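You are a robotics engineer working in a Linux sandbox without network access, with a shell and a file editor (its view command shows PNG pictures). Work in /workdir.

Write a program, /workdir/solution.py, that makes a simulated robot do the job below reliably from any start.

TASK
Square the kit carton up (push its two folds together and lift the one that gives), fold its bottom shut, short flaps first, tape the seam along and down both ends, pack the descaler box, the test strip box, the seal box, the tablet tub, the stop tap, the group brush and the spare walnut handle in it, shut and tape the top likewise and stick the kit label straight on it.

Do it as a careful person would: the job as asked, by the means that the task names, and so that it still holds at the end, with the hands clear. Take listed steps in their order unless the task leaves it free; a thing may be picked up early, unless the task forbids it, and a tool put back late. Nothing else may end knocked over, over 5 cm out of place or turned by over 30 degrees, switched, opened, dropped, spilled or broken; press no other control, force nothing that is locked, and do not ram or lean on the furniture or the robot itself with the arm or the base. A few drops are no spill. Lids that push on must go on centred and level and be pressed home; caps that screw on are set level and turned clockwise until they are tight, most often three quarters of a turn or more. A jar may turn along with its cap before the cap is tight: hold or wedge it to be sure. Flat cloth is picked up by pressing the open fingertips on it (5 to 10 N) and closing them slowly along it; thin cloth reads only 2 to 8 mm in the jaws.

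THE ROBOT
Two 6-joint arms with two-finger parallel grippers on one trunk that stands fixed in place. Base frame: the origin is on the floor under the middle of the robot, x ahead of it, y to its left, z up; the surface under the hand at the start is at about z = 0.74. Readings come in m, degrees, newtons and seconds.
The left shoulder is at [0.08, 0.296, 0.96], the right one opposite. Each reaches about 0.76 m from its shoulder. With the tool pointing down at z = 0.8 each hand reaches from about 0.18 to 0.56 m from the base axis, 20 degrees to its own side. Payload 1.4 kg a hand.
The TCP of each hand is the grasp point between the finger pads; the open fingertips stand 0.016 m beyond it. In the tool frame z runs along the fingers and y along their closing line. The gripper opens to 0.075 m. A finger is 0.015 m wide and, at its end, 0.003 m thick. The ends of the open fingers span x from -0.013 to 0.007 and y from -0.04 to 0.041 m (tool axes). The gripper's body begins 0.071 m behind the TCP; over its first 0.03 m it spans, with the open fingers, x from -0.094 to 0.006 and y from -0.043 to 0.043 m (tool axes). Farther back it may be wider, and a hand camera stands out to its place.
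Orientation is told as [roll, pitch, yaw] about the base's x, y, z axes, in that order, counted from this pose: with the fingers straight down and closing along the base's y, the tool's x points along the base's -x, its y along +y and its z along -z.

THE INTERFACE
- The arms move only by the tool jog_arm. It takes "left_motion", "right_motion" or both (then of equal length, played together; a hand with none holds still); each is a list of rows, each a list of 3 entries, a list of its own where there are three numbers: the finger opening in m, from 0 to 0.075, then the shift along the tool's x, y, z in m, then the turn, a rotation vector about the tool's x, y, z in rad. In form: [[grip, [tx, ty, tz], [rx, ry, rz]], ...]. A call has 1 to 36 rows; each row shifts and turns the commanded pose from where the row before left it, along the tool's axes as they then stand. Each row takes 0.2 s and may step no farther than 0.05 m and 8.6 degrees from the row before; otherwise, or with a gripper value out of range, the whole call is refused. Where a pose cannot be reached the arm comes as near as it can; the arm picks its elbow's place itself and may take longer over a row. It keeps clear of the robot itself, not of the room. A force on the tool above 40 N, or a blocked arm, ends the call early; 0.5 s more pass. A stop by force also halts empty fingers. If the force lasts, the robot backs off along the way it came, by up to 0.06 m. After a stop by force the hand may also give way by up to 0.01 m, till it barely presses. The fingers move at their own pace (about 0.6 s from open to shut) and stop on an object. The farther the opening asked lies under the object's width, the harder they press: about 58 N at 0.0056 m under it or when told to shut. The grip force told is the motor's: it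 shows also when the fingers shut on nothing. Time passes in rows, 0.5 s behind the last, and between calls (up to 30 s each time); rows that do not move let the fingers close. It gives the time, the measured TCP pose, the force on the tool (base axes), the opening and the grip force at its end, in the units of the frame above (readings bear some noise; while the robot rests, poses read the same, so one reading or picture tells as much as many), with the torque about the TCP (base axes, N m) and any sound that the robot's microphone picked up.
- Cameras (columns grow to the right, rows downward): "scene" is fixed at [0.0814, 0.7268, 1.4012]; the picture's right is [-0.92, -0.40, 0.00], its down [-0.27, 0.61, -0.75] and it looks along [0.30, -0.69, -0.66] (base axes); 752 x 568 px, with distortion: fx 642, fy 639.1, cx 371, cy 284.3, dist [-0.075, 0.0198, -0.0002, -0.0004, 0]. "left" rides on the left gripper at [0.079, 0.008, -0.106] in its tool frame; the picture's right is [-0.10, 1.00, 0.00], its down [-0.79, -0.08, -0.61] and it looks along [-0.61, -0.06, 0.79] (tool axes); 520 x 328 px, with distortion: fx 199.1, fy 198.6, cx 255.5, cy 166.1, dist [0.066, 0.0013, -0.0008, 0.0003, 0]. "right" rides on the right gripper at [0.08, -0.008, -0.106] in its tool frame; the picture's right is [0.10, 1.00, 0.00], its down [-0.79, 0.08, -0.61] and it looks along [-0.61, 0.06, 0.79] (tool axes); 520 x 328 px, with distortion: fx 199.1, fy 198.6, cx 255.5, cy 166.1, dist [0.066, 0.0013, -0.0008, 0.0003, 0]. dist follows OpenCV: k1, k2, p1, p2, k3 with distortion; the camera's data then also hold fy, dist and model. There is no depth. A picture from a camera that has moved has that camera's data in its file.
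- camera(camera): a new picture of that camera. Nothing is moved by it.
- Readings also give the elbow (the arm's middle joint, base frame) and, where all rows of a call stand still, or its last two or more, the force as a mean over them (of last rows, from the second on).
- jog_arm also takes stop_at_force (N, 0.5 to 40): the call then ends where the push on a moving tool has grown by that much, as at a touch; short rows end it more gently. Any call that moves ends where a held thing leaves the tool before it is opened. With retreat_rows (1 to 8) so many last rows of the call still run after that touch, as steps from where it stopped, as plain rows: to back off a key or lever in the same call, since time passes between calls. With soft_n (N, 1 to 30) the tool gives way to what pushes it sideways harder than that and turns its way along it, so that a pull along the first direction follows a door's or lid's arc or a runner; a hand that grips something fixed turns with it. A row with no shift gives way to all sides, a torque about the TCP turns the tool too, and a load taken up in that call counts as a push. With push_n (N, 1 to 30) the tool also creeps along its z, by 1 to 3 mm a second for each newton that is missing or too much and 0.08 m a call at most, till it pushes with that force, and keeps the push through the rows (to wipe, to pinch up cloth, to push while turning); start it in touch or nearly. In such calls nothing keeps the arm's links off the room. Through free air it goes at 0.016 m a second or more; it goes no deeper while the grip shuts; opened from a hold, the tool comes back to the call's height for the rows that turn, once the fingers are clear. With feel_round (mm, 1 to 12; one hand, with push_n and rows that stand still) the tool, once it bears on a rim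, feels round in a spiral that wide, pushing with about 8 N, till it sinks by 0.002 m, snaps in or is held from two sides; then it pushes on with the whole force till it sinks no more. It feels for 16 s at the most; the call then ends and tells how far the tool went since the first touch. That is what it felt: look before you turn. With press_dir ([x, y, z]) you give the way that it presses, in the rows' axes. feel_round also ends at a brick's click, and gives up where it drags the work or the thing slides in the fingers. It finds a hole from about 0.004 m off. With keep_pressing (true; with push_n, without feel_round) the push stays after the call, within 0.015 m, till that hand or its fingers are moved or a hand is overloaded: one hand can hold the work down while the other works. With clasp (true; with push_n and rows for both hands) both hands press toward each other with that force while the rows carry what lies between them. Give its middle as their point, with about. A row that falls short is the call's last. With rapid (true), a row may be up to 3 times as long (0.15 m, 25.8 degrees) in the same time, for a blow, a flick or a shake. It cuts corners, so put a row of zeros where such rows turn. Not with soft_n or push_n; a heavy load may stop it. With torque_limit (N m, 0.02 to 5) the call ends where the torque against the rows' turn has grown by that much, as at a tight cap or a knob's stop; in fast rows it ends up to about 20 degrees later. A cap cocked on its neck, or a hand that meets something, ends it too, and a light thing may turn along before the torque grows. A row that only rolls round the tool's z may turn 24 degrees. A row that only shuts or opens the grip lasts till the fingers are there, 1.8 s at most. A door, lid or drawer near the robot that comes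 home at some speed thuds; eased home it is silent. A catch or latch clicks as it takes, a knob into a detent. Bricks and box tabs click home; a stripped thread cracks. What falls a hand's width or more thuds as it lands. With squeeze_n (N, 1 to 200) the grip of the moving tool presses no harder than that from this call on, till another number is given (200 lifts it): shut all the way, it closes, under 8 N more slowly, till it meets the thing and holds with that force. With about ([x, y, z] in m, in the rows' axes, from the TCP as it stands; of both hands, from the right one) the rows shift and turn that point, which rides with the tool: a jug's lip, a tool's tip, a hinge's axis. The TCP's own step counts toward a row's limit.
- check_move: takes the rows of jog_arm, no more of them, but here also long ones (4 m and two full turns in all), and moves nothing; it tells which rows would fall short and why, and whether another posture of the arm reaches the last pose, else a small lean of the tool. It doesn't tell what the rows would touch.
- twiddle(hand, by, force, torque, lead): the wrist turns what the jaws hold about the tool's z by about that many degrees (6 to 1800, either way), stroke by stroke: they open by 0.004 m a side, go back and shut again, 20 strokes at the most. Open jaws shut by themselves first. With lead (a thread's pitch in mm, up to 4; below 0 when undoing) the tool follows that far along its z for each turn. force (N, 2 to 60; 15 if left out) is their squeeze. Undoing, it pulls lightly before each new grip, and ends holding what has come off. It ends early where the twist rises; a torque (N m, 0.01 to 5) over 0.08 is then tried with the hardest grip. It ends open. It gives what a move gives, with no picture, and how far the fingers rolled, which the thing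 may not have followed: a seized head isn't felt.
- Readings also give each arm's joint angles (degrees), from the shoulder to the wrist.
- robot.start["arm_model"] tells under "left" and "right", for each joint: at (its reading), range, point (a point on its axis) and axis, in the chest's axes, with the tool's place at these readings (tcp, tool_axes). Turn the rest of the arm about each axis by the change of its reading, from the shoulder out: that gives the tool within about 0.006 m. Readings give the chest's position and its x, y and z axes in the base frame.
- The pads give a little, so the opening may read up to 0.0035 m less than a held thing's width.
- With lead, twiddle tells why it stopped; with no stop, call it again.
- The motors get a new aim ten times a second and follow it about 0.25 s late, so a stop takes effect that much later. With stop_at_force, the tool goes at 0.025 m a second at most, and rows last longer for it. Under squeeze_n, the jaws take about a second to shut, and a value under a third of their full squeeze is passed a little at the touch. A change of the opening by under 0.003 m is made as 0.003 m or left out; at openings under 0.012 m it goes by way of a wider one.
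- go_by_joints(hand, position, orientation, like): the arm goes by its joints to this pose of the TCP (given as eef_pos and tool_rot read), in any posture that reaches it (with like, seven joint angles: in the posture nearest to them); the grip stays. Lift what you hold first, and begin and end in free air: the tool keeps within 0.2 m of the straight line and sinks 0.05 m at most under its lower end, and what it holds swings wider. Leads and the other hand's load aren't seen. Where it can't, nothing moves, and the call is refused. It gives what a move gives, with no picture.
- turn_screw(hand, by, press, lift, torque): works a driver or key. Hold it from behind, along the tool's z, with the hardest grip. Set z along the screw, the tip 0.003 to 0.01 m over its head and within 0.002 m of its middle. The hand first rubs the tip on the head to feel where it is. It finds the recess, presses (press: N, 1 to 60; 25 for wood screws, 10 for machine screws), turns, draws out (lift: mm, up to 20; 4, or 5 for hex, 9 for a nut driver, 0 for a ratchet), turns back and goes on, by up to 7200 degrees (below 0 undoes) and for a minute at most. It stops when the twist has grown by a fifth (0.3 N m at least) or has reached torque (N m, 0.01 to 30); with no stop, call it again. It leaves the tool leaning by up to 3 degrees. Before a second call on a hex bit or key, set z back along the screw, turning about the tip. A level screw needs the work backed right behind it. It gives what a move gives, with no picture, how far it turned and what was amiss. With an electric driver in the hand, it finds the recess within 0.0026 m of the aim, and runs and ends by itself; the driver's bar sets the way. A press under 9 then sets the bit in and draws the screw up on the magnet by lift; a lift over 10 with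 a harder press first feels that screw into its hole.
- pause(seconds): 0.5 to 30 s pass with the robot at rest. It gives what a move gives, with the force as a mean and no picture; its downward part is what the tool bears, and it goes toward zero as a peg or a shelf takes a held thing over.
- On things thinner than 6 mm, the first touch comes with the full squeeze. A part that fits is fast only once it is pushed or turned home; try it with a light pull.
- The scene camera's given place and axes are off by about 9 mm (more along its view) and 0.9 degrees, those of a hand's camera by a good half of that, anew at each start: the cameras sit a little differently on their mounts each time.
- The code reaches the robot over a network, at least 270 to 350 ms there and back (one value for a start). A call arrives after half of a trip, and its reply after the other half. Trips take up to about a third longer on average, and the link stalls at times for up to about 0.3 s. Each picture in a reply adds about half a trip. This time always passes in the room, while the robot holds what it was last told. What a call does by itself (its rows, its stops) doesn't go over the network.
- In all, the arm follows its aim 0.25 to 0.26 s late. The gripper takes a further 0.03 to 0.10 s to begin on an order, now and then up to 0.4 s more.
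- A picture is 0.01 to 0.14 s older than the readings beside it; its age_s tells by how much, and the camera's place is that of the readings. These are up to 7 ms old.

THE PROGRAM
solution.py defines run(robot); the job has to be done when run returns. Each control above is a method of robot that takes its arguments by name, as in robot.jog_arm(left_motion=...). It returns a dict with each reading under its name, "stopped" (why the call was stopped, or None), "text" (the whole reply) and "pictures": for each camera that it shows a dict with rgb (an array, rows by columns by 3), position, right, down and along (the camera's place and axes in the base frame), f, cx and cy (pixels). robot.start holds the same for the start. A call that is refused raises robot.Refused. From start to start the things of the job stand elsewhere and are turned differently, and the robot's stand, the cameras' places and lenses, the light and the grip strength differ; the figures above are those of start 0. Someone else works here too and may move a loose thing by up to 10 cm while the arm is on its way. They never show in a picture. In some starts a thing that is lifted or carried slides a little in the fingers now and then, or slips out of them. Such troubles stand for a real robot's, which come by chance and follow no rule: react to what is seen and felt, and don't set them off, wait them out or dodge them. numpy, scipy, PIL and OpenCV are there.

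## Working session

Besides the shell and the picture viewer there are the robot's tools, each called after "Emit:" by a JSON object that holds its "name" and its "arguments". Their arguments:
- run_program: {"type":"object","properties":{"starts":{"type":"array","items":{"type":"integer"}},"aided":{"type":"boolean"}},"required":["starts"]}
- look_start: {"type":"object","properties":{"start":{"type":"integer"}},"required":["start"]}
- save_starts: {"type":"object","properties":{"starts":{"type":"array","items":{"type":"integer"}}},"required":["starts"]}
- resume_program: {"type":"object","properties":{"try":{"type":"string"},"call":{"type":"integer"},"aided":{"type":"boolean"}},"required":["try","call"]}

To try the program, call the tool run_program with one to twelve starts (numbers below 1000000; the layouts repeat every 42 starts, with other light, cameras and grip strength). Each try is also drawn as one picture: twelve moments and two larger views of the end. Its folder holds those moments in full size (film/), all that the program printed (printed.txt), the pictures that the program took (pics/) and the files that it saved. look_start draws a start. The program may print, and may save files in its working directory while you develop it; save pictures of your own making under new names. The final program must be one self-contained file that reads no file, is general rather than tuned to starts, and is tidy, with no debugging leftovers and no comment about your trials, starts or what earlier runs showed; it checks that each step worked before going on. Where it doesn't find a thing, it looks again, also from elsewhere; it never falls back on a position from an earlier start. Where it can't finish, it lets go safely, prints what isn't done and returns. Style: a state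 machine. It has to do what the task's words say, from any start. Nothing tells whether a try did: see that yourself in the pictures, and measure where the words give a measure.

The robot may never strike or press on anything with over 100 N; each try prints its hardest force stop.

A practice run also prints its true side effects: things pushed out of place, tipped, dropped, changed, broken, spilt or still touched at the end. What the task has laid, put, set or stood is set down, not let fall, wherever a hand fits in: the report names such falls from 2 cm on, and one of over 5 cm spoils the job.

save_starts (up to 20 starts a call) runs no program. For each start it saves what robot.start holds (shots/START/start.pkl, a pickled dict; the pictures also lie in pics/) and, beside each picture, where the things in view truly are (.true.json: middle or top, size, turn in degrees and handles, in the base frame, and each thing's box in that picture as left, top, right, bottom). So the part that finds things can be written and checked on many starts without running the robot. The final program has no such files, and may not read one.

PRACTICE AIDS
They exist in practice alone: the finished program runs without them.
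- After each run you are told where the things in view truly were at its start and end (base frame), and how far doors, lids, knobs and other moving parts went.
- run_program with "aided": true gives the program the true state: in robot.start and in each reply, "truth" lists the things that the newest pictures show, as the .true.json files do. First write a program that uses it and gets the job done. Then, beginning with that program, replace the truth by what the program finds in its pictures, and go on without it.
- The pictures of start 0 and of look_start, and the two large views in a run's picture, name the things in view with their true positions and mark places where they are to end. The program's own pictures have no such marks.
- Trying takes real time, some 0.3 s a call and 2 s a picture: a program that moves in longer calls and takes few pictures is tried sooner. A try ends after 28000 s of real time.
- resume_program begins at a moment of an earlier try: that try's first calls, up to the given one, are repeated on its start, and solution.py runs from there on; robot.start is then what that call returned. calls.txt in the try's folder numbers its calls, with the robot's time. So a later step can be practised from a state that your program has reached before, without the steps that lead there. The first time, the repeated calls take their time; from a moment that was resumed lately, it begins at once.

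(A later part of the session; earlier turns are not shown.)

View /workdir/runs/002_start1/pics/000_scene.png

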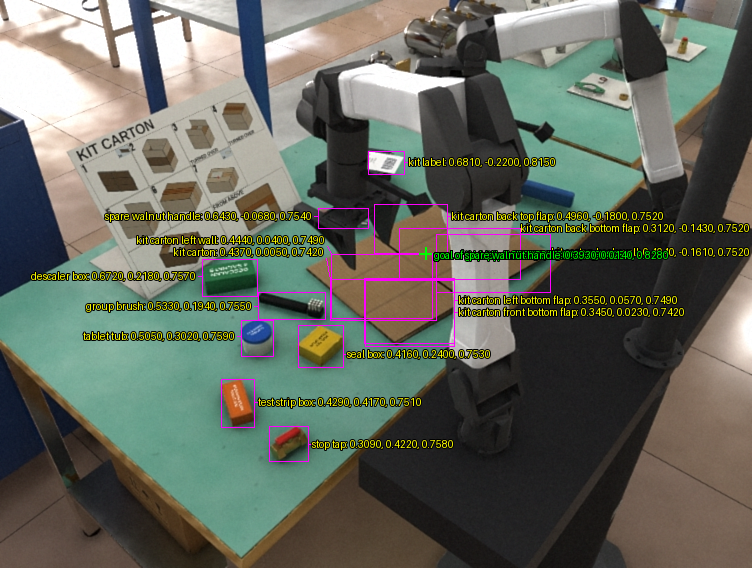

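```bash
cd /workdir; mkdir -p tmp; cat > tools_montage.py <<'E'
import sys,cv2,numpy as np
def montage(files,cols,out,scale=1.0,labels=None):
    ims=[cv2.imread(f) if isinstance(f,str) else f for f in files]
    ims=[cv2.resize(i,None,fx=scale,fy=scale,interpolation=cv2.INTER_AREA if scale<1 else cv2.INTER_CUBIC) for i in ims]
    h=max(i.shape[0] for i in ims);w=max(i.shape[1] for i in ims)
    rows=(len(ims)+cols-1)//cols
    M=np.zeros((rows*h,cols*w,3),np.uint8)
    for k,i in enumerate(ims):
        r,c=divmod(k,cols)
        M[r*h:r*h+i.shape[0],c*w:c*w+i.shape[1]]=i
        lab=labels[k] if labels else (files[k][-28:] if isinstance(files[k],str) else str(k))
        cv2.putText(M,lab,(c*w+4,r*h+14),0,0.45,(0,255,255),1)
    cv2.imwrite(out,M)
if __name__=='__main__':
    montage(sys.argv[4:],int(sys.argv[2]),sys.argv[1],float(sys.argv[3]))
E
python3 tools_montage.py tmp/m1.png 3 0.85 shots/{0,1,2,3,4,5}/pics/000_scene.png
python3 tools_montage.py tmp/m2.png 3 0.85 shots/{6,7,8,9,10,11}/pics/000_scene.png
python3 - <<'E'
import json
for s in range(20):
    th={}
    for c in ['scene','left','right']:
        for t in json.load(open(f'shots/{s}/pics/000_{c}.true.json'))['things']: th[t['name']]=t
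    print(s, json.load(open(f'shots/{s}/pics/000_scene.json'))['position'])
    for n,t in th.items():
        if 'moves' in t and s>2: continue
        print('   ',n,{k:v for k,v in t.items() if k not in('name','box','tilt','foot_top_z','moves')})
E
```

```text
0 [0.0814, 0.7268, 1.4012]
    kit carton {'centre': [0.352, -0.067, 0.742], 'size': [0.24, 0.101, 0.004], 'yaw': -66.0}
    descaler box {'centre': [0.262, 0.214, 0.757], 'size': [0.095, 0.048, 0.034], 'yaw': -39.0}
    kit carton inside {'top': [0.312, -0.085, 0.828], 'size': [0.228, 0.158], 'yaw': -66.0}
    test strip box {'centre': [0.357, 0.268, 0.751], 'size': [0.075, 0.034, 0.022], 'yaw': -107.0}
    seal box {'centre': [0.423, 0.145, 0.753], 'size': [0.06, 0.05, 0.026], 'yaw': 42.0}
    tablet tub {'centre': [0.425, 0.407, 0.759], 'size': [0.052, 0.052, 0.039], 'yaw': -164.0}
    stop tap {'centre': [0.521, 0.198, 0.758], 'size': [0.052, 0.024, 0.036], 'yaw': -175.0}
    group brush {'centre': [0.493, 0.308, 0.755], 'size': [0.127, 0.022, 0.03], 'yaw': 4.0}
    spare walnut handle {'centre': [0.554, 0.057, 0.754], 'size': [0.115, 0.032, 0.028], 'yaw': 116.0}
    kit label {'centre': [0.622, -0.262, 0.815], 'size': [0.076, 0.114, 0.0], 'yaw': -102.0}
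    kit carton front bottom flap {'centre': [0.267, -0.105, 0.742], 'handles': [[0.219, -0.083, 0.742]], 'axis': [-0.41, 0.91, 0.0], 'pivot': [0.306, -0.087, 0.742], 'now': 0.0, 'shut_open': [90.0, 0.0]}
    kit carton left bottom flap {'centre': [0.256, -0.071, 0.749], 'handles': [[0.235, -0.11, 0.75]], 'axis': [0.41, -0.91, 0.03], 'pivot': [0.295, -0.053, 0.749], 'now': 0.0, 'shut_open': [90.0, 0.0]}
    kit carton left wall {'centre': [0.338, -0.034, 0.749], 'axis': [-0.91, -0.41, 0.0], 'pivot': [0.373, -0.112, 0.75], 'now': 2.0, 'shut_open': [90.0, 0.0]}
    kit carton back bottom flap {'centre': [0.336, -0.26, 0.752], 'handles': [[0.32, -0.31, 0.752]], 'axis': [0.41, -0.91, 0.0], 'pivot': [0.375, -0.242, 0.752], 'now': 0.0, 'shut_open': [90.0, 0.0]}
    kit carton back wall {'centre': [0.421, -0.222, 0.752], 'axis': [-0.91, -0.41, 0.0], 'pivot': [0.47, -0.331, 0.75], 'now': 178.0, 'shut_open': [90.0, 0.0]}
    kit carton left top flap {'centre': [0.42, 0.002, 0.749], 'handles': [[0.452, 0.016, 0.749]], 'axis': [-0.41, 0.91, -0.03], 'pivot': [0.381, -0.015, 0.749], 'now': 0.0, 'shut_open': [90.0, 0.0]}
1 [-0.1999, 0.8509, 1.5923]
    kit carton {'centre': [0.437, 0.005, 0.742], 'size': [0.24, 0.101, 0.004], 'yaw': -101.0}
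    descaler box {'centre': [0.672, 0.218, 0.757], 'size': [0.095, 0.048, 0.034], 'yaw': 56.0}
    kit carton inside {'top': [0.393, 0.014, 0.828], 'size': [0.228, 0.158], 'yaw': -101.0}
    test strip box {'centre': [0.429, 0.417, 0.751], 'size': [0.075, 0.034, 0.022], 'yaw': -29.0}
    seal box {'centre': [0.416, 0.24, 0.753], 'size': [0.06, 0.05, 0.026], 'yaw': 95.0}
    tablet tub {'centre': [0.505, 0.302, 0.759], 'size': [0.052, 0.052, 0.039], 'yaw': -94.0}
    stop tap {'centre': [0.309, 0.422, 0.758], 'size': [0.052, 0.024, 0.036], 'yaw': 80.0}
    group brush {'centre': [0.533, 0.194, 0.755], 'size': [0.127, 0.022, 0.03], 'yaw': -160.0}
    spare walnut handle {'centre': [0.643, -0.068, 0.754], 'size': [0.115, 0.032, 0.028], 'yaw': -158.0}
    kit label {'centre': [0.681, -0.22, 0.815], 'size': [0.076, 0.114, 0.0], 'yaw': -67.0}
    kit carton back bottom flap {'centre': [0.312, -0.143, 0.752], 'handles': [[0.27, -0.175, 0.752]], 'axis': [-0.19, -0.98, 0.0], 'pivot': [0.354, -0.152, 0.752], 'now': 0.0, 'shut_open': [90.0, 0.0]}
    kit carton back wall {'centre': [0.404, -0.161, 0.752], 'axis': [-0.98, 0.19, 0.0], 'pivot': [0.38, -0.279, 0.75], 'now': 178.0, 'shut_open': [90.0, 0.0]}
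    kit carton front bottom flap {'centre': [0.345, 0.023, 0.742], 'handles': [[0.318, 0.069, 0.742]], 'axis': [0.19, 0.98, 0.0], 'pivot': [0.387, 0.015, 0.742], 'now': 0.0, 'shut_open': [90.0, 0.0]}
    kit carton left bottom flap {'centre': [0.355, 0.057, 0.749], 'handles': [[0.316, 0.037, 0.75]], 'axis': [-0.19, -0.98, 0.03], 'pivot': [0.398, 0.049, 0.749], 'now': 0.0, 'shut_open': [90.0, 0.0]}
    kit carton left wall {'centre': [0.444, 0.04, 0.749], 'axis': [-0.98, 0.19, 0.0], 'pivot': [0.427, -0.044, 0.75], 'now': 2.0, 'shut_open': [90.0, 0.0]}
    kit carton back top flap {'centre': [0.496, -0.18, 0.752], 'handles': [[0.53, -0.186, 0.752]], 'axis': [0.19, 0.98, 0.0], 'pivot': [0.453, -0.171, 0.752], 'now': 0.0, 'shut_open': [90.0, 0.0]}
2 [-0.3989, 0.7746, 2.1249]
    kit carton {'centre': [0.34, -0.031, 0.742], 'size': [0.24, 0.101, 0.004], 'yaw': -90.0}
    descaler box {'centre': [0.311, 0.195, 0.757], 'size': [0.095, 0.048, 0.034], 'yaw': 155.0}
    kit carton inside {'top': [0.295, -0.031, 0.828], 'size': [0.228, 0.158], 'yaw': -90.0}
    test strip box {'centre': [0.421, 0.201, 0.751], 'size': [0.075, 0.034, 0.022], 'yaw': 107.0}
    seal box {'centre': [0.432, 0.316, 0.753], 'size': [0.06, 0.05, 0.026], 'yaw': 41.0}
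    tablet tub {'centre': [0.289, 0.373, 0.759], 'size': [0.052, 0.052, 0.039], 'yaw': 86.0}
    stop tap {'centre': [0.501, 0.217, 0.758], 'size': [0.052, 0.024, 0.036], 'yaw': -58.0}
    group brush {'centre': [0.625, 0.282, 0.755], 'size': [0.127, 0.022, 0.03], 'yaw': 149.0}
    spare walnut handle {'centre': [0.651, 0.053, 0.754], 'size': [0.115, 0.032, 0.028], 'yaw': 77.0}
    kit label {'centre': [0.664, -0.272, 0.815], 'size': [0.076, 0.114, 0.0], 'yaw': -71.0}
    kit carton back wall {'centre': [0.341, -0.201, 0.752], 'axis': [-1.0, -0.01, 0.0], 'pivot': [0.342, -0.321, 0.75], 'now': 178.0, 'shut_open': [90.0, 0.0]}
    kit carton back bottom flap {'centre': [0.247, -0.202, 0.752], 'handles': [[0.213, -0.241, 0.752]], 'axis': [0.01, -1.0, 0.0], 'pivot': [0.291, -0.201, 0.752], 'now': 0.0, 'shut_open': [90.0, 0.0]}
    kit carton left wall {'centre': [0.34, 0.004, 0.749], 'axis': [-1.0, -0.01, 0.0], 'pivot': [0.34, -0.081, 0.75], 'now': 2.0, 'shut_open': [90.0, 0.0]}
    kit carton front bottom flap {'centre': [0.246, -0.032, 0.742], 'handles': [[0.211, 0.007, 0.742]], 'axis': [-0.01, 1.0, 0.0], 'pivot': [0.289, -0.031, 0.742], 'now': 0.0, 'shut_open': [90.0, 0.0]}
    kit carton back top flap {'centre': [0.435, -0.2, 0.752], 'handles': [[0.47, -0.2, 0.752]], 'axis': [-0.01, 1.0, 0.0], 'pivot': [0.392, -0.201, 0.752], 'now': 0.0, 'shut_open': [90.0, 0.0]}
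    kit carton left bottom flap {'centre': [0.25, 0.003, 0.749], 'handles': [[0.215, -0.024, 0.75]], 'axis': [0.01, -1.0, 0.03], 'pivot': [0.293, 0.004, 0.749], 'now': 0.0, 'shut_open': [90.0, 0.0]}
3 [-0.3687, -0.9724, 2.1351]
    kit carton {'centre': [0.34, -0.158, 0.742], 'size': [0.24, 0.101, 0.004], 'yaw': -80.0}
    descaler box {'centre': [0.374, 0.074, 0.757], 'size': [0.095, 0.048, 0.034], 'yaw': 102.0}
    kit carton inside {'top': [0.296, -0.166, 0.828], 'size': [0.228, 0.158], 'yaw': -80.0}
    test strip box {'centre': [0.248, 0.134, 0.751], 'size': [0.075, 0.034, 0.022], 'yaw': -142.0}
    seal box {'centre': [0.554, 0.106, 0.753], 'size': [0.06, 0.05, 0.026], 'yaw': 170.0}
    tablet tub {'centre': [0.377, 0.232, 0.759], 'size': [0.052, 0.052, 0.039], 'yaw': -21.0}
    stop tap {'centre': [0.501, 0.2, 0.758], 'size': [0.052, 0.024, 0.036], 'yaw': 17.0}
    group brush {'centre': [0.582, -0.017, 0.755], 'size': [0.127, 0.022, 0.03], 'yaw': 146.0}
    spare walnut handle {'centre': [0.541, -0.151, 0.754], 'size': [0.115, 0.032, 0.028], 'yaw': -87.0}
    kit label {'centre': [0.566, -0.343, 0.815], 'size': [0.076, 0.114, 0.0], 'yaw': -116.0}
4 [0.3195, 0.7739, 1.4806]
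    kit carton {'centre': [0.461, -0.027, 0.742], 'size': [0.24, 0.101, 0.004], 'yaw': -89.0}
    descaler box {'centre': [0.359, 0.202, 0.757], 'size': [0.095, 0.048, 0.034], 'yaw': -102.0}
    kit carton inside {'top': [0.416, -0.028, 0.828], 'size': [0.228, 0.158], 'yaw': -89.0}
    test strip box {'centre': [0.356, 0.389, 0.751], 'size': [0.075, 0.034, 0.022], 'yaw': -85.0}
    seal box {'centre': [0.537, 0.225, 0.753], 'size': [0.06, 0.05, 0.026], 'yaw': -54.0}
    tablet tub {'centre': [0.626, 0.319, 0.759], 'size': [0.052, 0.052, 0.039], 'yaw': 95.0}
    stop tap {'centre': [0.694, -0.059, 0.758], 'size': [0.052, 0.024, 0.036], 'yaw': 89.0}
    group brush {'centre': [0.431, 0.373, 0.755], 'size': [0.127, 0.022, 0.03], 'yaw': -70.0}
    spare walnut handle {'centre': [0.69, 0.117, 0.754], 'size': [0.115, 0.032, 0.028], 'yaw': 168.0}
    kit label {'centre': [0.681, -0.254, 0.815], 'size': [0.076, 0.114, 0.0], 'yaw': -68.0}
5 [-0.249, -1.0903, 1.9125]
    kit carton {'centre': [0.42, -0.071, 0.742], 'size': [0.24, 0.101, 0.004], 'yaw': -87.0}
    descaler box {'centre': [0.309, 0.21, 0.757], 'size': [0.095, 0.048, 0.034], 'yaw': 102.0}
    kit carton inside {'top': [0.376, -0.073, 0.828], 'size': [0.228, 0.158], 'yaw': -87.0}
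    test strip box {'centre': [0.393, 0.375, 0.751], 'size': [0.075, 0.034, 0.022], 'yaw': 115.0}
    seal box {'centre': [0.411, 0.139, 0.753], 'size': [0.06, 0.05, 0.026], 'yaw': 151.0}
    tablet tub {'centre': [0.408, 0.255, 0.759], 'size': [0.052, 0.052, 0.039], 'yaw': 30.0}
    stop tap {'centre': [0.5, 0.14, 0.758], 'size': [0.052, 0.024, 0.036], 'yaw': -18.0}
    group brush {'centre': [0.552, 0.248, 0.755], 'size': [0.127, 0.022, 0.03], 'yaw': -85.0}
    spare walnut handle {'centre': [0.657, -0.133, 0.754], 'size': [0.115, 0.032, 0.028], 'yaw': -44.0}
    kit label {'centre': [0.605, -0.296, 0.815], 'size': [0.076, 0.114, 0.0], 'yaw': -90.0}
6 [0.3412, 0.6225, 1.6954]
    kit carton {'centre': [0.465, 0.025, 0.742], 'size': [0.24, 0.101, 0.004], 'yaw': -90.0}
    descaler box {'centre': [0.628, 0.293, 0.757], 'size': [0.095, 0.048, 0.034], 'yaw': -19.0}
    kit carton inside {'top': [0.42, 0.025, 0.828], 'size': [0.228, 0.158], 'yaw': -90.0}
    test strip box {'centre': [0.329, 0.345, 0.751], 'size': [0.075, 0.034, 0.022], 'yaw': -60.0}
    seal box {'centre': [0.475, 0.264, 0.753], 'size': [0.06, 0.05, 0.026], 'yaw': 76.0}
    tablet tub {'centre': [0.507, 0.365, 0.759], 'size': [0.052, 0.052, 0.039], 'yaw': 149.0}
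    stop tap {'centre': [0.431, 0.173, 0.758], 'size': [0.052, 0.024, 0.036], 'yaw': -6.0}
    group brush {'centre': [0.683, 0.19, 0.755], 'size': [0.127, 0.022, 0.03], 'yaw': 168.0}
    spare walnut handle {'centre': [0.71, -0.046, 0.754], 'size': [0.115, 0.032, 0.028], 'yaw': -17.0}
    kit label {'centre': [0.695, -0.2, 0.815], 'size': [0.076, 0.114, 0.0], 'yaw': -90.0}
    blue tape gun {'centre': [0.493, -0.396, 0.769], 'size': [0.307, 0.125, 0.058], 'yaw': 2.0, 'handles': [[0.401, -0.417, 0.769]]}
7 [0.1379, 0.799, 1.3475]
    kit carton {'centre': [0.316, -0.034, 0.742], 'size': [0.24, 0.101, 0.004], 'yaw': -95.0}
    descaler box {'centre': [0.323, 0.146, 0.757], 'size': [0.095, 0.048, 0.034], 'yaw': -20.0}
    kit carton inside {'top': [0.271, -0.03, 0.828], 'size': [0.228, 0.158], 'yaw': -95.0}
    test strip box {'centre': [0.308, 0.358, 0.751], 'size': [0.075, 0.034, 0.022], 'yaw': -131.0}
    seal box {'centre': [0.356, 0.247, 0.753], 'size': [0.06, 0.05, 0.026], 'yaw': 3.0}
    tablet tub {'centre': [0.491, 0.189, 0.759], 'size': [0.052, 0.052, 0.039], 'yaw': -18.0}
    stop tap {'centre': [0.505, 0.11, 0.758], 'size': [0.052, 0.024, 0.036], 'yaw': -56.0}
    group brush {'centre': [0.44, 0.384, 0.755], 'size': [0.127, 0.022, 0.03], 'yaw': -139.0}
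    spare walnut handle {'centre': [0.625, 0.064, 0.754], 'size': [0.115, 0.032, 0.028], 'yaw': 153.0}
    kit label {'centre': [0.642, -0.277, 0.815], 'size': [0.076, 0.114, 0.0], 'yaw': -76.0}
8 [0.0646, 0.6527, 1.4587]
    kit carton {'centre': [0.315, -0.025, 0.742], 'size': [0.24, 0.101, 0.004], 'yaw': -90.0}
    descaler box {'centre': [0.42, 0.331, 0.757], 'size': [0.095, 0.048, 0.034], 'yaw': 96.0}
    kit carton inside {'top': [0.27, -0.025, 0.828], 'size': [0.228, 0.158], 'yaw': -90.0}
    test strip box {'centre': [0.301, 0.371, 0.751], 'size': [0.075, 0.034, 0.022], 'yaw': -146.0}
    seal box {'centre': [0.517, 0.226, 0.753], 'size': [0.06, 0.05, 0.026], 'yaw': 14.0}
    tablet tub {'centre': [0.382, 0.206, 0.759], 'size': [0.052, 0.052, 0.039], 'yaw': 27.0}
    stop tap {'centre': [0.282, 0.157, 0.758], 'size': [0.052, 0.024, 0.036], 'yaw': -71.0}
    group brush {'centre': [0.527, 0.124, 0.755], 'size': [0.127, 0.022, 0.03], 'yaw': 45.0}
    spare walnut handle {'centre': [0.519, -0.081, 0.754], 'size': [0.115, 0.032, 0.028], 'yaw': 25.0}
    kit label {'centre': [0.545, -0.25, 0.815], 'size': [0.076, 0.114, 0.0], 'yaw': -90.0}
9 [0.0502, -0.6316, 1.397]
    kit carton {'centre': [0.377, -0.065, 0.742], 'size': [0.24, 0.101, 0.004], 'yaw': -89.0}
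    descaler box {'centre': [0.437, 0.163, 0.757], 'size': [0.095, 0.048, 0.034], 'yaw': -176.0}
    kit carton inside {'top': [0.332, -0.066, 0.828], 'size': [0.228, 0.158], 'yaw': -89.0}
    test strip box {'centre': [0.352, 0.25, 0.751], 'size': [0.075, 0.034, 0.022], 'yaw': -157.0}
    seal box {'centre': [0.473, 0.254, 0.753], 'size': [0.06, 0.05, 0.026], 'yaw': -70.0}
    tablet tub {'centre': [0.406, 0.364, 0.759], 'size': [0.052, 0.052, 0.039], 'yaw': -167.0}
    stop tap {'centre': [0.557, 0.199, 0.758], 'size': [0.052, 0.024, 0.036], 'yaw': -36.0}
    group brush {'centre': [0.618, -0.066, 0.755], 'size': [0.127, 0.022, 0.03], 'yaw': 88.0}
    spare walnut handle {'centre': [0.57, 0.066, 0.754], 'size': [0.115, 0.032, 0.028], 'yaw': -29.0}
    kit label {'centre': [0.67, -0.294, 0.815], 'size': [0.076, 0.114, 0.0], 'yaw': -120.0}
10 [0.1451, 0.7181, 1.3357]
    kit carton {'centre': [0.365, -0.075, 0.742], 'size': [0.24, 0.101, 0.004], 'yaw': -90.0}
    descaler box {'centre': [0.286, 0.128, 0.757], 'size': [0.095, 0.048, 0.034], 'yaw': -73.0}
    kit carton inside {'top': [0.32, -0.075, 0.828], 'size': [0.228, 0.158], 'yaw': -90.0}
    test strip box {'centre': [0.384, 0.324, 0.751], 'size': [0.075, 0.034, 0.022], 'yaw': -111.0}
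    seal box {'centre': [0.394, 0.112, 0.753], 'size': [0.06, 0.05, 0.026], 'yaw': -74.0}
    tablet tub {'centre': [0.258, 0.234, 0.759], 'size': [0.052, 0.052, 0.039], 'yaw': 27.0}
    stop tap {'centre': [0.452, 0.189, 0.758], 'size': [0.052, 0.024, 0.036], 'yaw': -128.0}
    group brush {'centre': [0.57, 0.19, 0.755], 'size': [0.127, 0.022, 0.03], 'yaw': -146.0}
    spare walnut handle {'centre': [0.588, -0.19, 0.754], 'size': [0.115, 0.032, 0.028], 'yaw': 13.0}
    kit label {'centre': [0.595, -0.3, 0.815], 'size': [0.076, 0.114, 0.0], 'yaw': -90.0}
11 [0.2727, 0.677, 1.6188]
    kit carton {'centre': [0.436, 0.006, 0.742], 'size': [0.24, 0.101, 0.004], 'yaw': -87.0}
    descaler box {'centre': [0.503, 0.423, 0.757], 'size': [0.095, 0.048, 0.034], 'yaw': -65.0}
    kit carton inside {'top': [0.392, 0.004, 0.828], 'size': [0.228, 0.158], 'yaw': -87.0}
    test strip box {'centre': [0.337, 0.411, 0.751], 'size': [0.075, 0.034, 0.022], 'yaw': 146.0}
    seal box {'centre': [0.448, 0.212, 0.753], 'size': [0.06, 0.05, 0.026], 'yaw': 89.0}
    tablet tub {'centre': [0.592, 0.332, 0.759], 'size': [0.052, 0.052, 0.039], 'yaw': 93.0}
    stop tap {'centre': [0.398, 0.339, 0.758], 'size': [0.052, 0.024, 0.036], 'yaw': 13.0}
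    group brush {'centre': [0.573, 0.218, 0.755], 'size': [0.127, 0.022, 0.03], 'yaw': -112.0}
    spare walnut handle {'centre': [0.666, 0.128, 0.754], 'size': [0.115, 0.032, 0.028], 'yaw': -124.0}
    kit label {'centre': [0.695, -0.2, 0.815], 'size': [0.076, 0.114, 0.0], 'yaw': -90.0}
12 [0.0961, 0.7654, 1.3793]
    kit carton {'centre': [0.396, -0.022, 0.742], 'size': [0.24, 0.101, 0.004], 'yaw': -107.0}
    descaler box {'centre': [0.326, 0.357, 0.757], 'size': [0.095, 0.048, 0.034], 'yaw': -108.0}
    kit carton inside {'top': [0.353, -0.01, 0.828], 'size': [0.228, 0.158], 'yaw': -107.0}
    test strip box {'centre': [0.483, 0.44, 0.751], 'size': [0.075, 0.034, 0.022], 'yaw': -32.0}
    seal box {'centre': [0.479, 0.211, 0.753], 'size': [0.06, 0.05, 0.026], 'yaw': 119.0}
    tablet tub {'centre': [0.304, 0.221, 0.759], 'size': [0.052, 0.052, 0.039], 'yaw': -74.0}
    stop tap {'centre': [0.404, 0.302, 0.758], 'size': [0.052, 0.024, 0.036], 'yaw': 112.0}
    group brush {'centre': [0.601, 0.252, 0.755], 'size': [0.127, 0.022, 0.03], 'yaw': 7.0}
    spare walnut handle {'centre': [0.606, 0.096, 0.754], 'size': [0.115, 0.032, 0.028], 'yaw': -90.0}
    kit label {'centre': [0.596, -0.195, 0.815], 'size': [0.076, 0.114, 0.0], 'yaw': -75.0}
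13 [0.19, 0.6506, 1.6358]
    kit carton {'centre': [0.422, 0.036, 0.742], 'size': [0.24, 0.101, 0.004], 'yaw': -62.0}
    descaler box {'centre': [0.396, 0.368, 0.757], 'size': [0.095, 0.048, 0.034], 'yaw': -9.0}
    kit carton inside {'top': [0.382, 0.015, 0.828], 'size': [0.228, 0.158], 'yaw': -62.0}
    test strip box {'centre': [0.532, 0.25, 0.751], 'size': [0.075, 0.034, 0.022], 'yaw': -52.0}
    seal box {'centre': [0.706, 0.136, 0.753], 'size': [0.06, 0.05, 0.026], 'yaw': -108.0}
    tablet tub {'centre': [0.51, 0.342, 0.759], 'size': [0.052, 0.052, 0.039], 'yaw': 111.0}
    stop tap {'centre': [0.625, 0.201, 0.758], 'size': [0.052, 0.024, 0.036], 'yaw': 75.0}
    group brush {'centre': [0.651, 0.389, 0.755], 'size': [0.127, 0.022, 0.03], 'yaw': 176.0}
    spare walnut handle {'centre': [0.69, 0.025, 0.754], 'size': [0.115, 0.032, 0.028], 'yaw': -35.0}
    kit label {'centre': [0.753, -0.19, 0.815], 'size': [0.076, 0.114, 0.0], 'yaw': -86.0}
14 [0.2104, -0.483, 1.5536]
    kit carton {'centre': [0.415, -0.025, 0.742], 'size': [0.24, 0.101, 0.004], 'yaw': -90.0}
    descaler box {'centre': [0.626, 0.173, 0.757], 'size': [0.095, 0.048, 0.034], 'yaw': 66.0}
    kit carton inside {'top': [0.37, -0.025, 0.828], 'size': [0.228, 0.158], 'yaw': -90.0}
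    test strip box {'centre': [0.344, 0.323, 0.751], 'size': [0.075, 0.034, 0.022], 'yaw': -66.0}
    seal box {'centre': [0.538, 0.19, 0.753], 'size': [0.06, 0.05, 0.026], 'yaw': -97.0}
    tablet tub {'centre': [0.43, 0.33, 0.759], 'size': [0.052, 0.052, 0.039], 'yaw': 130.0}
    stop tap {'centre': [0.59, 0.268, 0.758], 'size': [0.052, 0.024, 0.036], 'yaw': 49.0}
    group brush {'centre': [0.644, 0.07, 0.755], 'size': [0.127, 0.022, 0.03], 'yaw': -170.0}
    spare walnut handle {'centre': [0.637, -0.099, 0.754], 'size': [0.115, 0.032, 0.028], 'yaw': 162.0}
    kit label {'centre': [0.645, -0.25, 0.815], 'size': [0.076, 0.114, 0.0], 'yaw': -90.0}
15 [0.0665, -0.5832, 1.4295]
    kit carton {'centre': [0.409, -0.051, 0.742], 'size': [0.24, 0.101, 0.004], 'yaw': -82.0}
    descaler box {'centre': [0.559, 0.156, 0.757], 'size': [0.095, 0.048, 0.034], 'yaw': -77.0}
    kit carton inside {'top': [0.364, -0.057, 0.828], 'size': [0.228, 0.158], 'yaw': -82.0}
    test strip box {'centre': [0.291, 0.132, 0.751], 'size': [0.075, 0.034, 0.022], 'yaw': -76.0}
    seal box {'centre': [0.381, 0.264, 0.753], 'size': [0.06, 0.05, 0.026], 'yaw': 156.0}
    tablet tub {'centre': [0.589, 0.281, 0.759], 'size': [0.052, 0.052, 0.039], 'yaw': -48.0}
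    stop tap {'centre': [0.452, 0.179, 0.758], 'size': [0.052, 0.024, 0.036], 'yaw': -174.0}
    group brush {'centre': [0.678, 0.025, 0.755], 'size': [0.127, 0.022, 0.03], 'yaw': -67.0}
    spare walnut handle {'centre': [0.606, -0.094, 0.754], 'size': [0.115, 0.032, 0.028], 'yaw': -96.0}
    kit label {'centre': [0.678, -0.277, 0.815], 'size': [0.076, 0.114, 0.0], 'yaw': -103.0}
16 [0.1444, -0.5762, 1.5047]
    kit carton {'centre': [0.32, -0.033, 0.742], 'size': [0.24, 0.101, 0.004], 'yaw': -81.0}
    descaler box {'centre': [0.196, 0.182, 0.757], 'size': [0.095, 0.048, 0.034], 'yaw': -59.0}
    kit carton inside {'top': [0.276, -0.04, 0.828], 'size': [0.228, 0.158], 'yaw': -81.0}
    test strip box {'centre': [0.4, 0.315, 0.751], 'size': [0.075, 0.034, 0.022], 'yaw': -125.0}
    seal box {'centre': [0.437, 0.196, 0.753], 'size': [0.06, 0.05, 0.026], 'yaw': 153.0}
    tablet tub {'centre': [0.522, 0.134, 0.759], 'size': [0.052, 0.052, 0.039], 'yaw': -180.0}
    stop tap {'centre': [0.305, 0.17, 0.758], 'size': [0.052, 0.024, 0.036], 'yaw': 11.0}
    group brush {'centre': [0.286, 0.337, 0.755], 'size': [0.127, 0.022, 0.03], 'yaw': 151.0}
    spare walnut handle {'centre': [0.532, -0.053, 0.754], 'size': [0.115, 0.032, 0.028], 'yaw': -130.0}
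    kit label {'centre': [0.531, -0.234, 0.815], 'size': [0.076, 0.114, 0.0], 'yaw': -91.0}
17 [0.1957, 0.555, 1.4649]
    kit carton {'centre': [0.365, -0.125, 0.742], 'size': [0.24, 0.101, 0.004], 'yaw': -90.0}
    descaler box {'centre': [0.375, 0.182, 0.757], 'size': [0.095, 0.048, 0.034], 'yaw': 1.0}
    kit carton inside {'top': [0.32, -0.125, 0.828], 'size': [0.228, 0.158], 'yaw': -90.0}
    test strip box {'centre': [0.266, 0.242, 0.751], 'size': [0.075, 0.034, 0.022], 'yaw': 179.0}
    seal box {'centre': [0.35, 0.109, 0.753], 'size': [0.06, 0.05, 0.026], 'yaw': -21.0}
    tablet tub {'centre': [0.353, 0.253, 0.759], 'size': [0.052, 0.052, 0.039], 'yaw': 3.0}
    stop tap {'centre': [0.49, 0.195, 0.758], 'size': [0.052, 0.024, 0.036], 'yaw': 40.0}
    group brush {'centre': [0.587, -0.029, 0.755], 'size': [0.127, 0.022, 0.03], 'yaw': 48.0}
    spare walnut handle {'centre': [0.594, -0.22, 0.754], 'size': [0.115, 0.032, 0.028], 'yaw': -133.0}
    kit label {'centre': [0.595, -0.35, 0.815], 'size': [0.076, 0.114, 0.0], 'yaw': -90.0}
18 [0.0789, -1.2019, 1.8832]
    kit carton {'centre': [0.412, -0.003, 0.742], 'size': [0.24, 0.101, 0.004], 'yaw': -81.0}
    descaler box {'centre': [0.394, 0.256, 0.757], 'size': [0.095, 0.048, 0.034], 'yaw': 19.0}
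    kit carton inside {'top': [0.368, -0.01, 0.828], 'size': [0.228, 0.158], 'yaw': -81.0}
    test strip box {'centre': [0.393, 0.396, 0.751], 'size': [0.075, 0.034, 0.022], 'yaw': -7.0}
    seal box {'centre': [0.51, 0.195, 0.753], 'size': [0.06, 0.05, 0.026], 'yaw': 95.0}
    tablet tub {'centre': [0.615, 0.301, 0.759], 'size': [0.052, 0.052, 0.039], 'yaw': 40.0}
    stop tap {'centre': [0.346, 0.334, 0.758], 'size': [0.052, 0.024, 0.036], 'yaw': -167.0}
    group brush {'centre': [0.526, 0.313, 0.755], 'size': [0.127, 0.022, 0.03], 'yaw': -99.0}
    spare walnut handle {'centre': [0.62, 0.068, 0.754], 'size': [0.115, 0.032, 0.028], 'yaw': 142.0}
    kit label {'centre': [0.63, -0.268, 0.815], 'size': [0.076, 0.114, 0.0], 'yaw': -75.0}
19 [-0.1154, 1.3244, 1.7875]
    kit carton {'centre': [0.409, -0.005, 0.742], 'size': [0.24, 0.101, 0.004], 'yaw': -90.0}
    descaler box {'centre': [0.316, 0.286, 0.757], 'size': [0.095, 0.048, 0.034], 'yaw': -115.0}
    kit carton inside {'top': [0.364, -0.005, 0.828], 'size': [0.228, 0.158], 'yaw': -90.0}
    test strip box {'centre': [0.326, 0.399, 0.751], 'size': [0.075, 0.034, 0.022], 'yaw': 114.0}
    seal box {'centre': [0.439, 0.327, 0.753], 'size': [0.06, 0.05, 0.026], 'yaw': 179.0}
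    tablet tub {'centre': [0.528, 0.153, 0.759], 'size': [0.052, 0.052, 0.039], 'yaw': -69.0}
    stop tap {'centre': [0.597, 0.322, 0.758], 'size': [0.052, 0.024, 0.036], 'yaw': 37.0}
    group brush {'centre': [0.453, 0.385, 0.755], 'size': [0.127, 0.022, 0.03], 'yaw': -6.0}
    spare walnut handle {'centre': [0.682, 0.063, 0.754], 'size': [0.115, 0.032, 0.028], 'yaw': -106.0}
    kit label {'centre': [0.645, -0.2, 0.815], 'size': [0.076, 0.114, 0.0], 'yaw': -90.0}
```

View /workdir/tmp/m1.png

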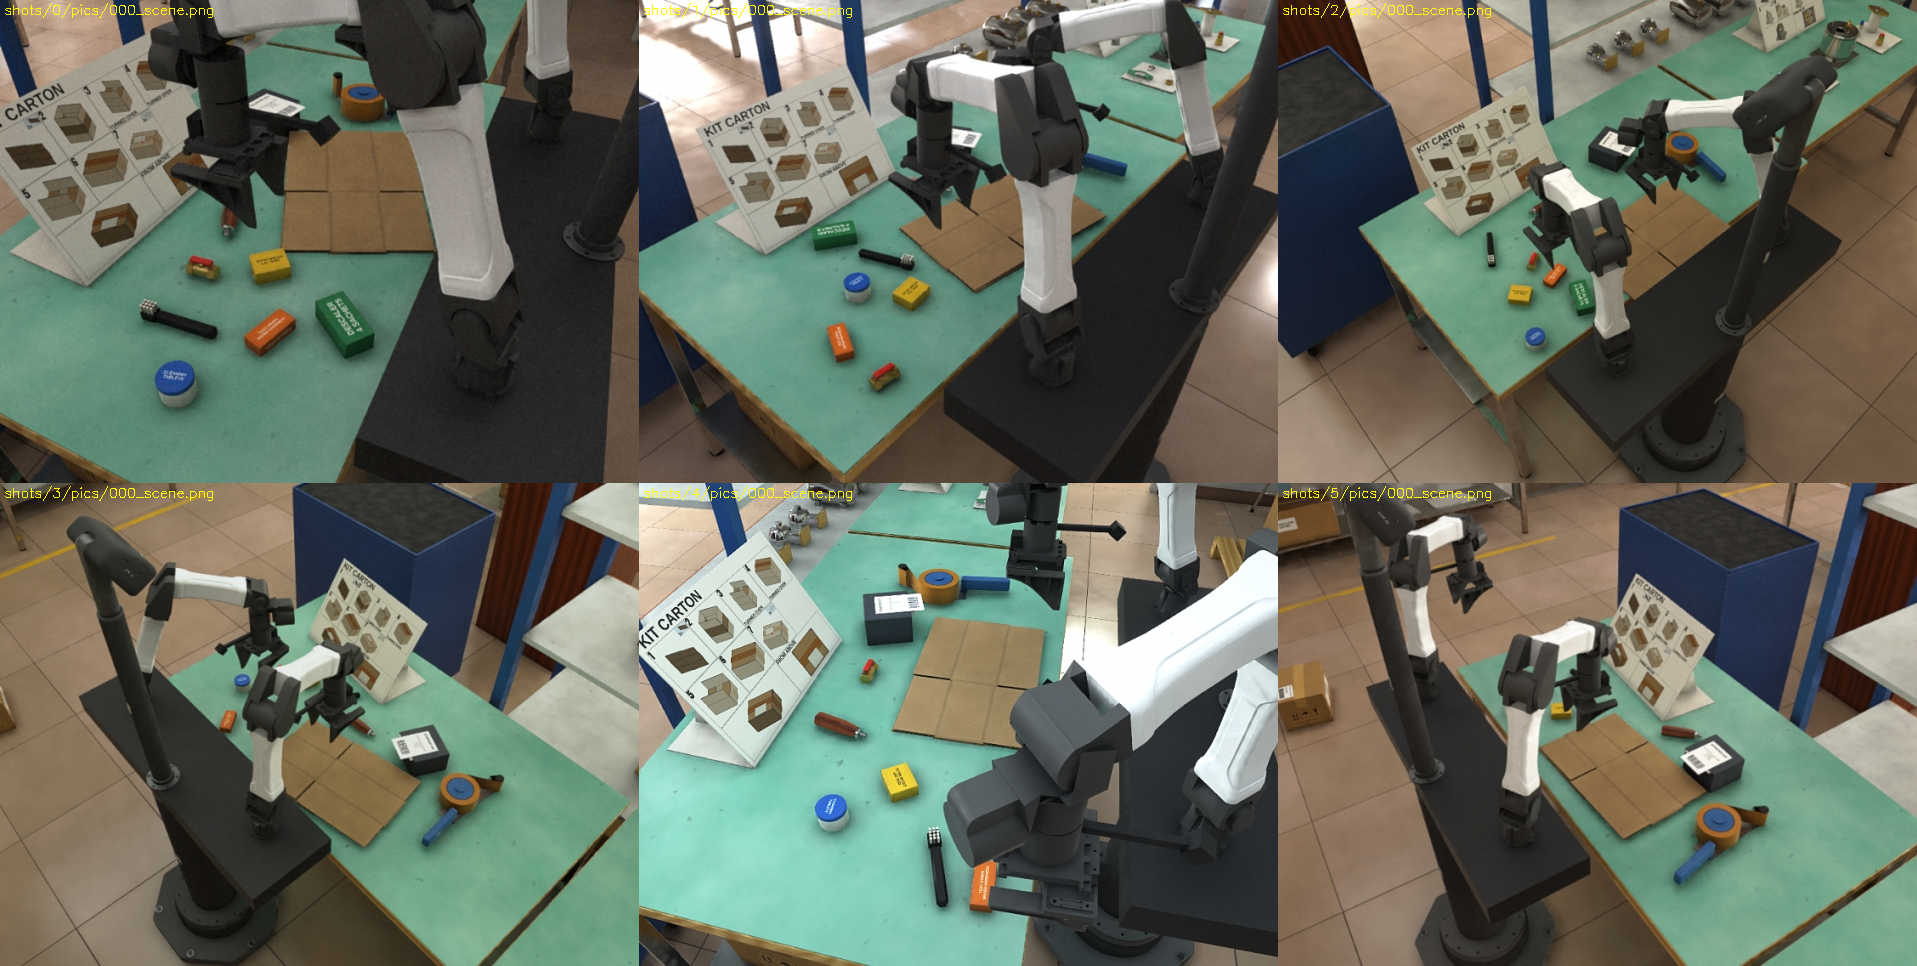

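View /workdir/tmp/m2.png

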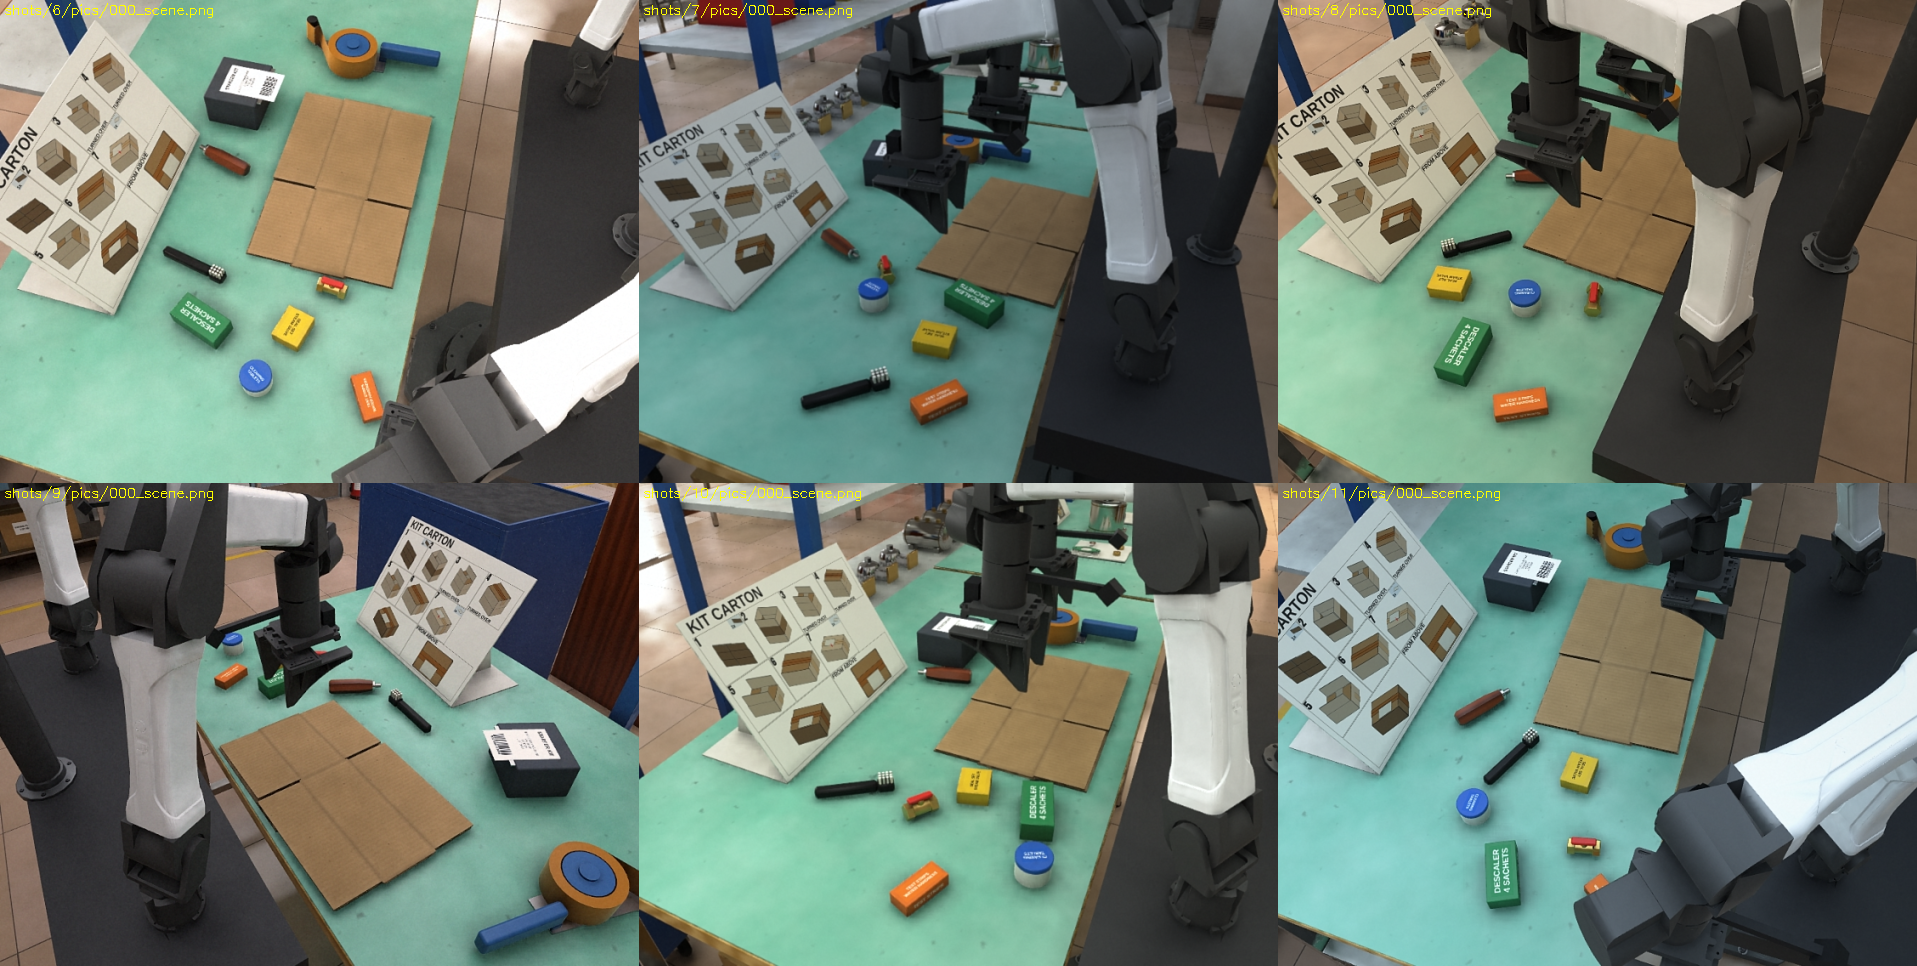

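```bash
cd /workdir; cat > solution.py <<'E'
import numpy as np, time, os, json
from scipy.spatial.transform import Rotation as Rot
R0=np.diag([-1.,1,-1])
def rpy(r,p,y): return Rot.from_euler('xyz',[r,p,y],degrees=True).as_matrix()@R0
def rows_between(p0,Ra,p1,Rb,grip,v=0.04,w=7.5,n=None):
    rv=Rot.from_matrix(Ra.T@Rb).as_rotvec()
    if n is None: n=max(1,int(np.ceil(max(np.linalg.norm(p1-p0)/v,np.degrees(np.linalg.norm(rv))/w))))
    rows=[];R=Ra
    for i in range(n):
        rows.append([grip,list(map(float,R.T@(p1-p0)/n)),list(map(float,rv/n))])
        R=R@Rot.from_rotvec(rv/n).as_matrix()
    return rows
def run(robot):
    print(os.getcwd(),os.listdir('.'),[a for a in dir(robot) if not a.startswith('_')])
    s=robot.start
    print(s.keys())
    cmd={h:(np.array(s[h+'_eef_pos']),rpy(*s[h+'_tool_rot'])) for h in('left','right')}
    def go(h,p,e,g=0.075):
        p=np.array(p,float);R=rpy(*e)
        t=time.time()
        r=robot.jog_arm(**{h+'_motion':rows_between(*cmd[h],p,R,g)})
        cmd[h]=(p,R)
        print(h,p,e,'->',r[h+'_eef_pos'],r[h+'_tool_rot'],r[h+'_contact_force'],r['stopped'],list(r.get('pictures',{})),round(time.time()-t,2))
        return r
    r=go('left',[0.45,0.25,1.0],[0,-40,0])
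    print(r['text']); print(r.keys())
    for t in r['truth']: print(t)
    r=go('left',[0.62,0.25,0.98],[0,-60,0])
    r=go('left',[0.72,0.25,0.96],[0,-80,0])
    r=go('left',[0.72,0.15,0.96],[0,-80,0])
    r=go('left',[0.4,0.3,1.05],[0,0,0])
    r=go('right',[0.45,-0.4,0.95],[0,20,0])
    r=go('right',[0.5,-0.4,0.87],[0,20,0])
    r=go('right',[0.6,-0.2,0.92],[0,0,0])
    r=go('right',[0.4,-0.1,1.05],[0,30,0])
    r=go('right',[0.4,-0.1,1.05],[0,30,0])
    t=time.time();r=robot.camera(camera='scene');print(r['text'],time.time()-t)
    t=time.time();r=robot.pause(seconds=1);print(r['text'],time.time()-t)
    t=time.time();r=robot.check_move(left_motion=[[0.05,[-0.5,0,0],[0,0,0]]]);print(r['text'],r.keys(),time.time()-t)
E
```

```text
(no output)
```

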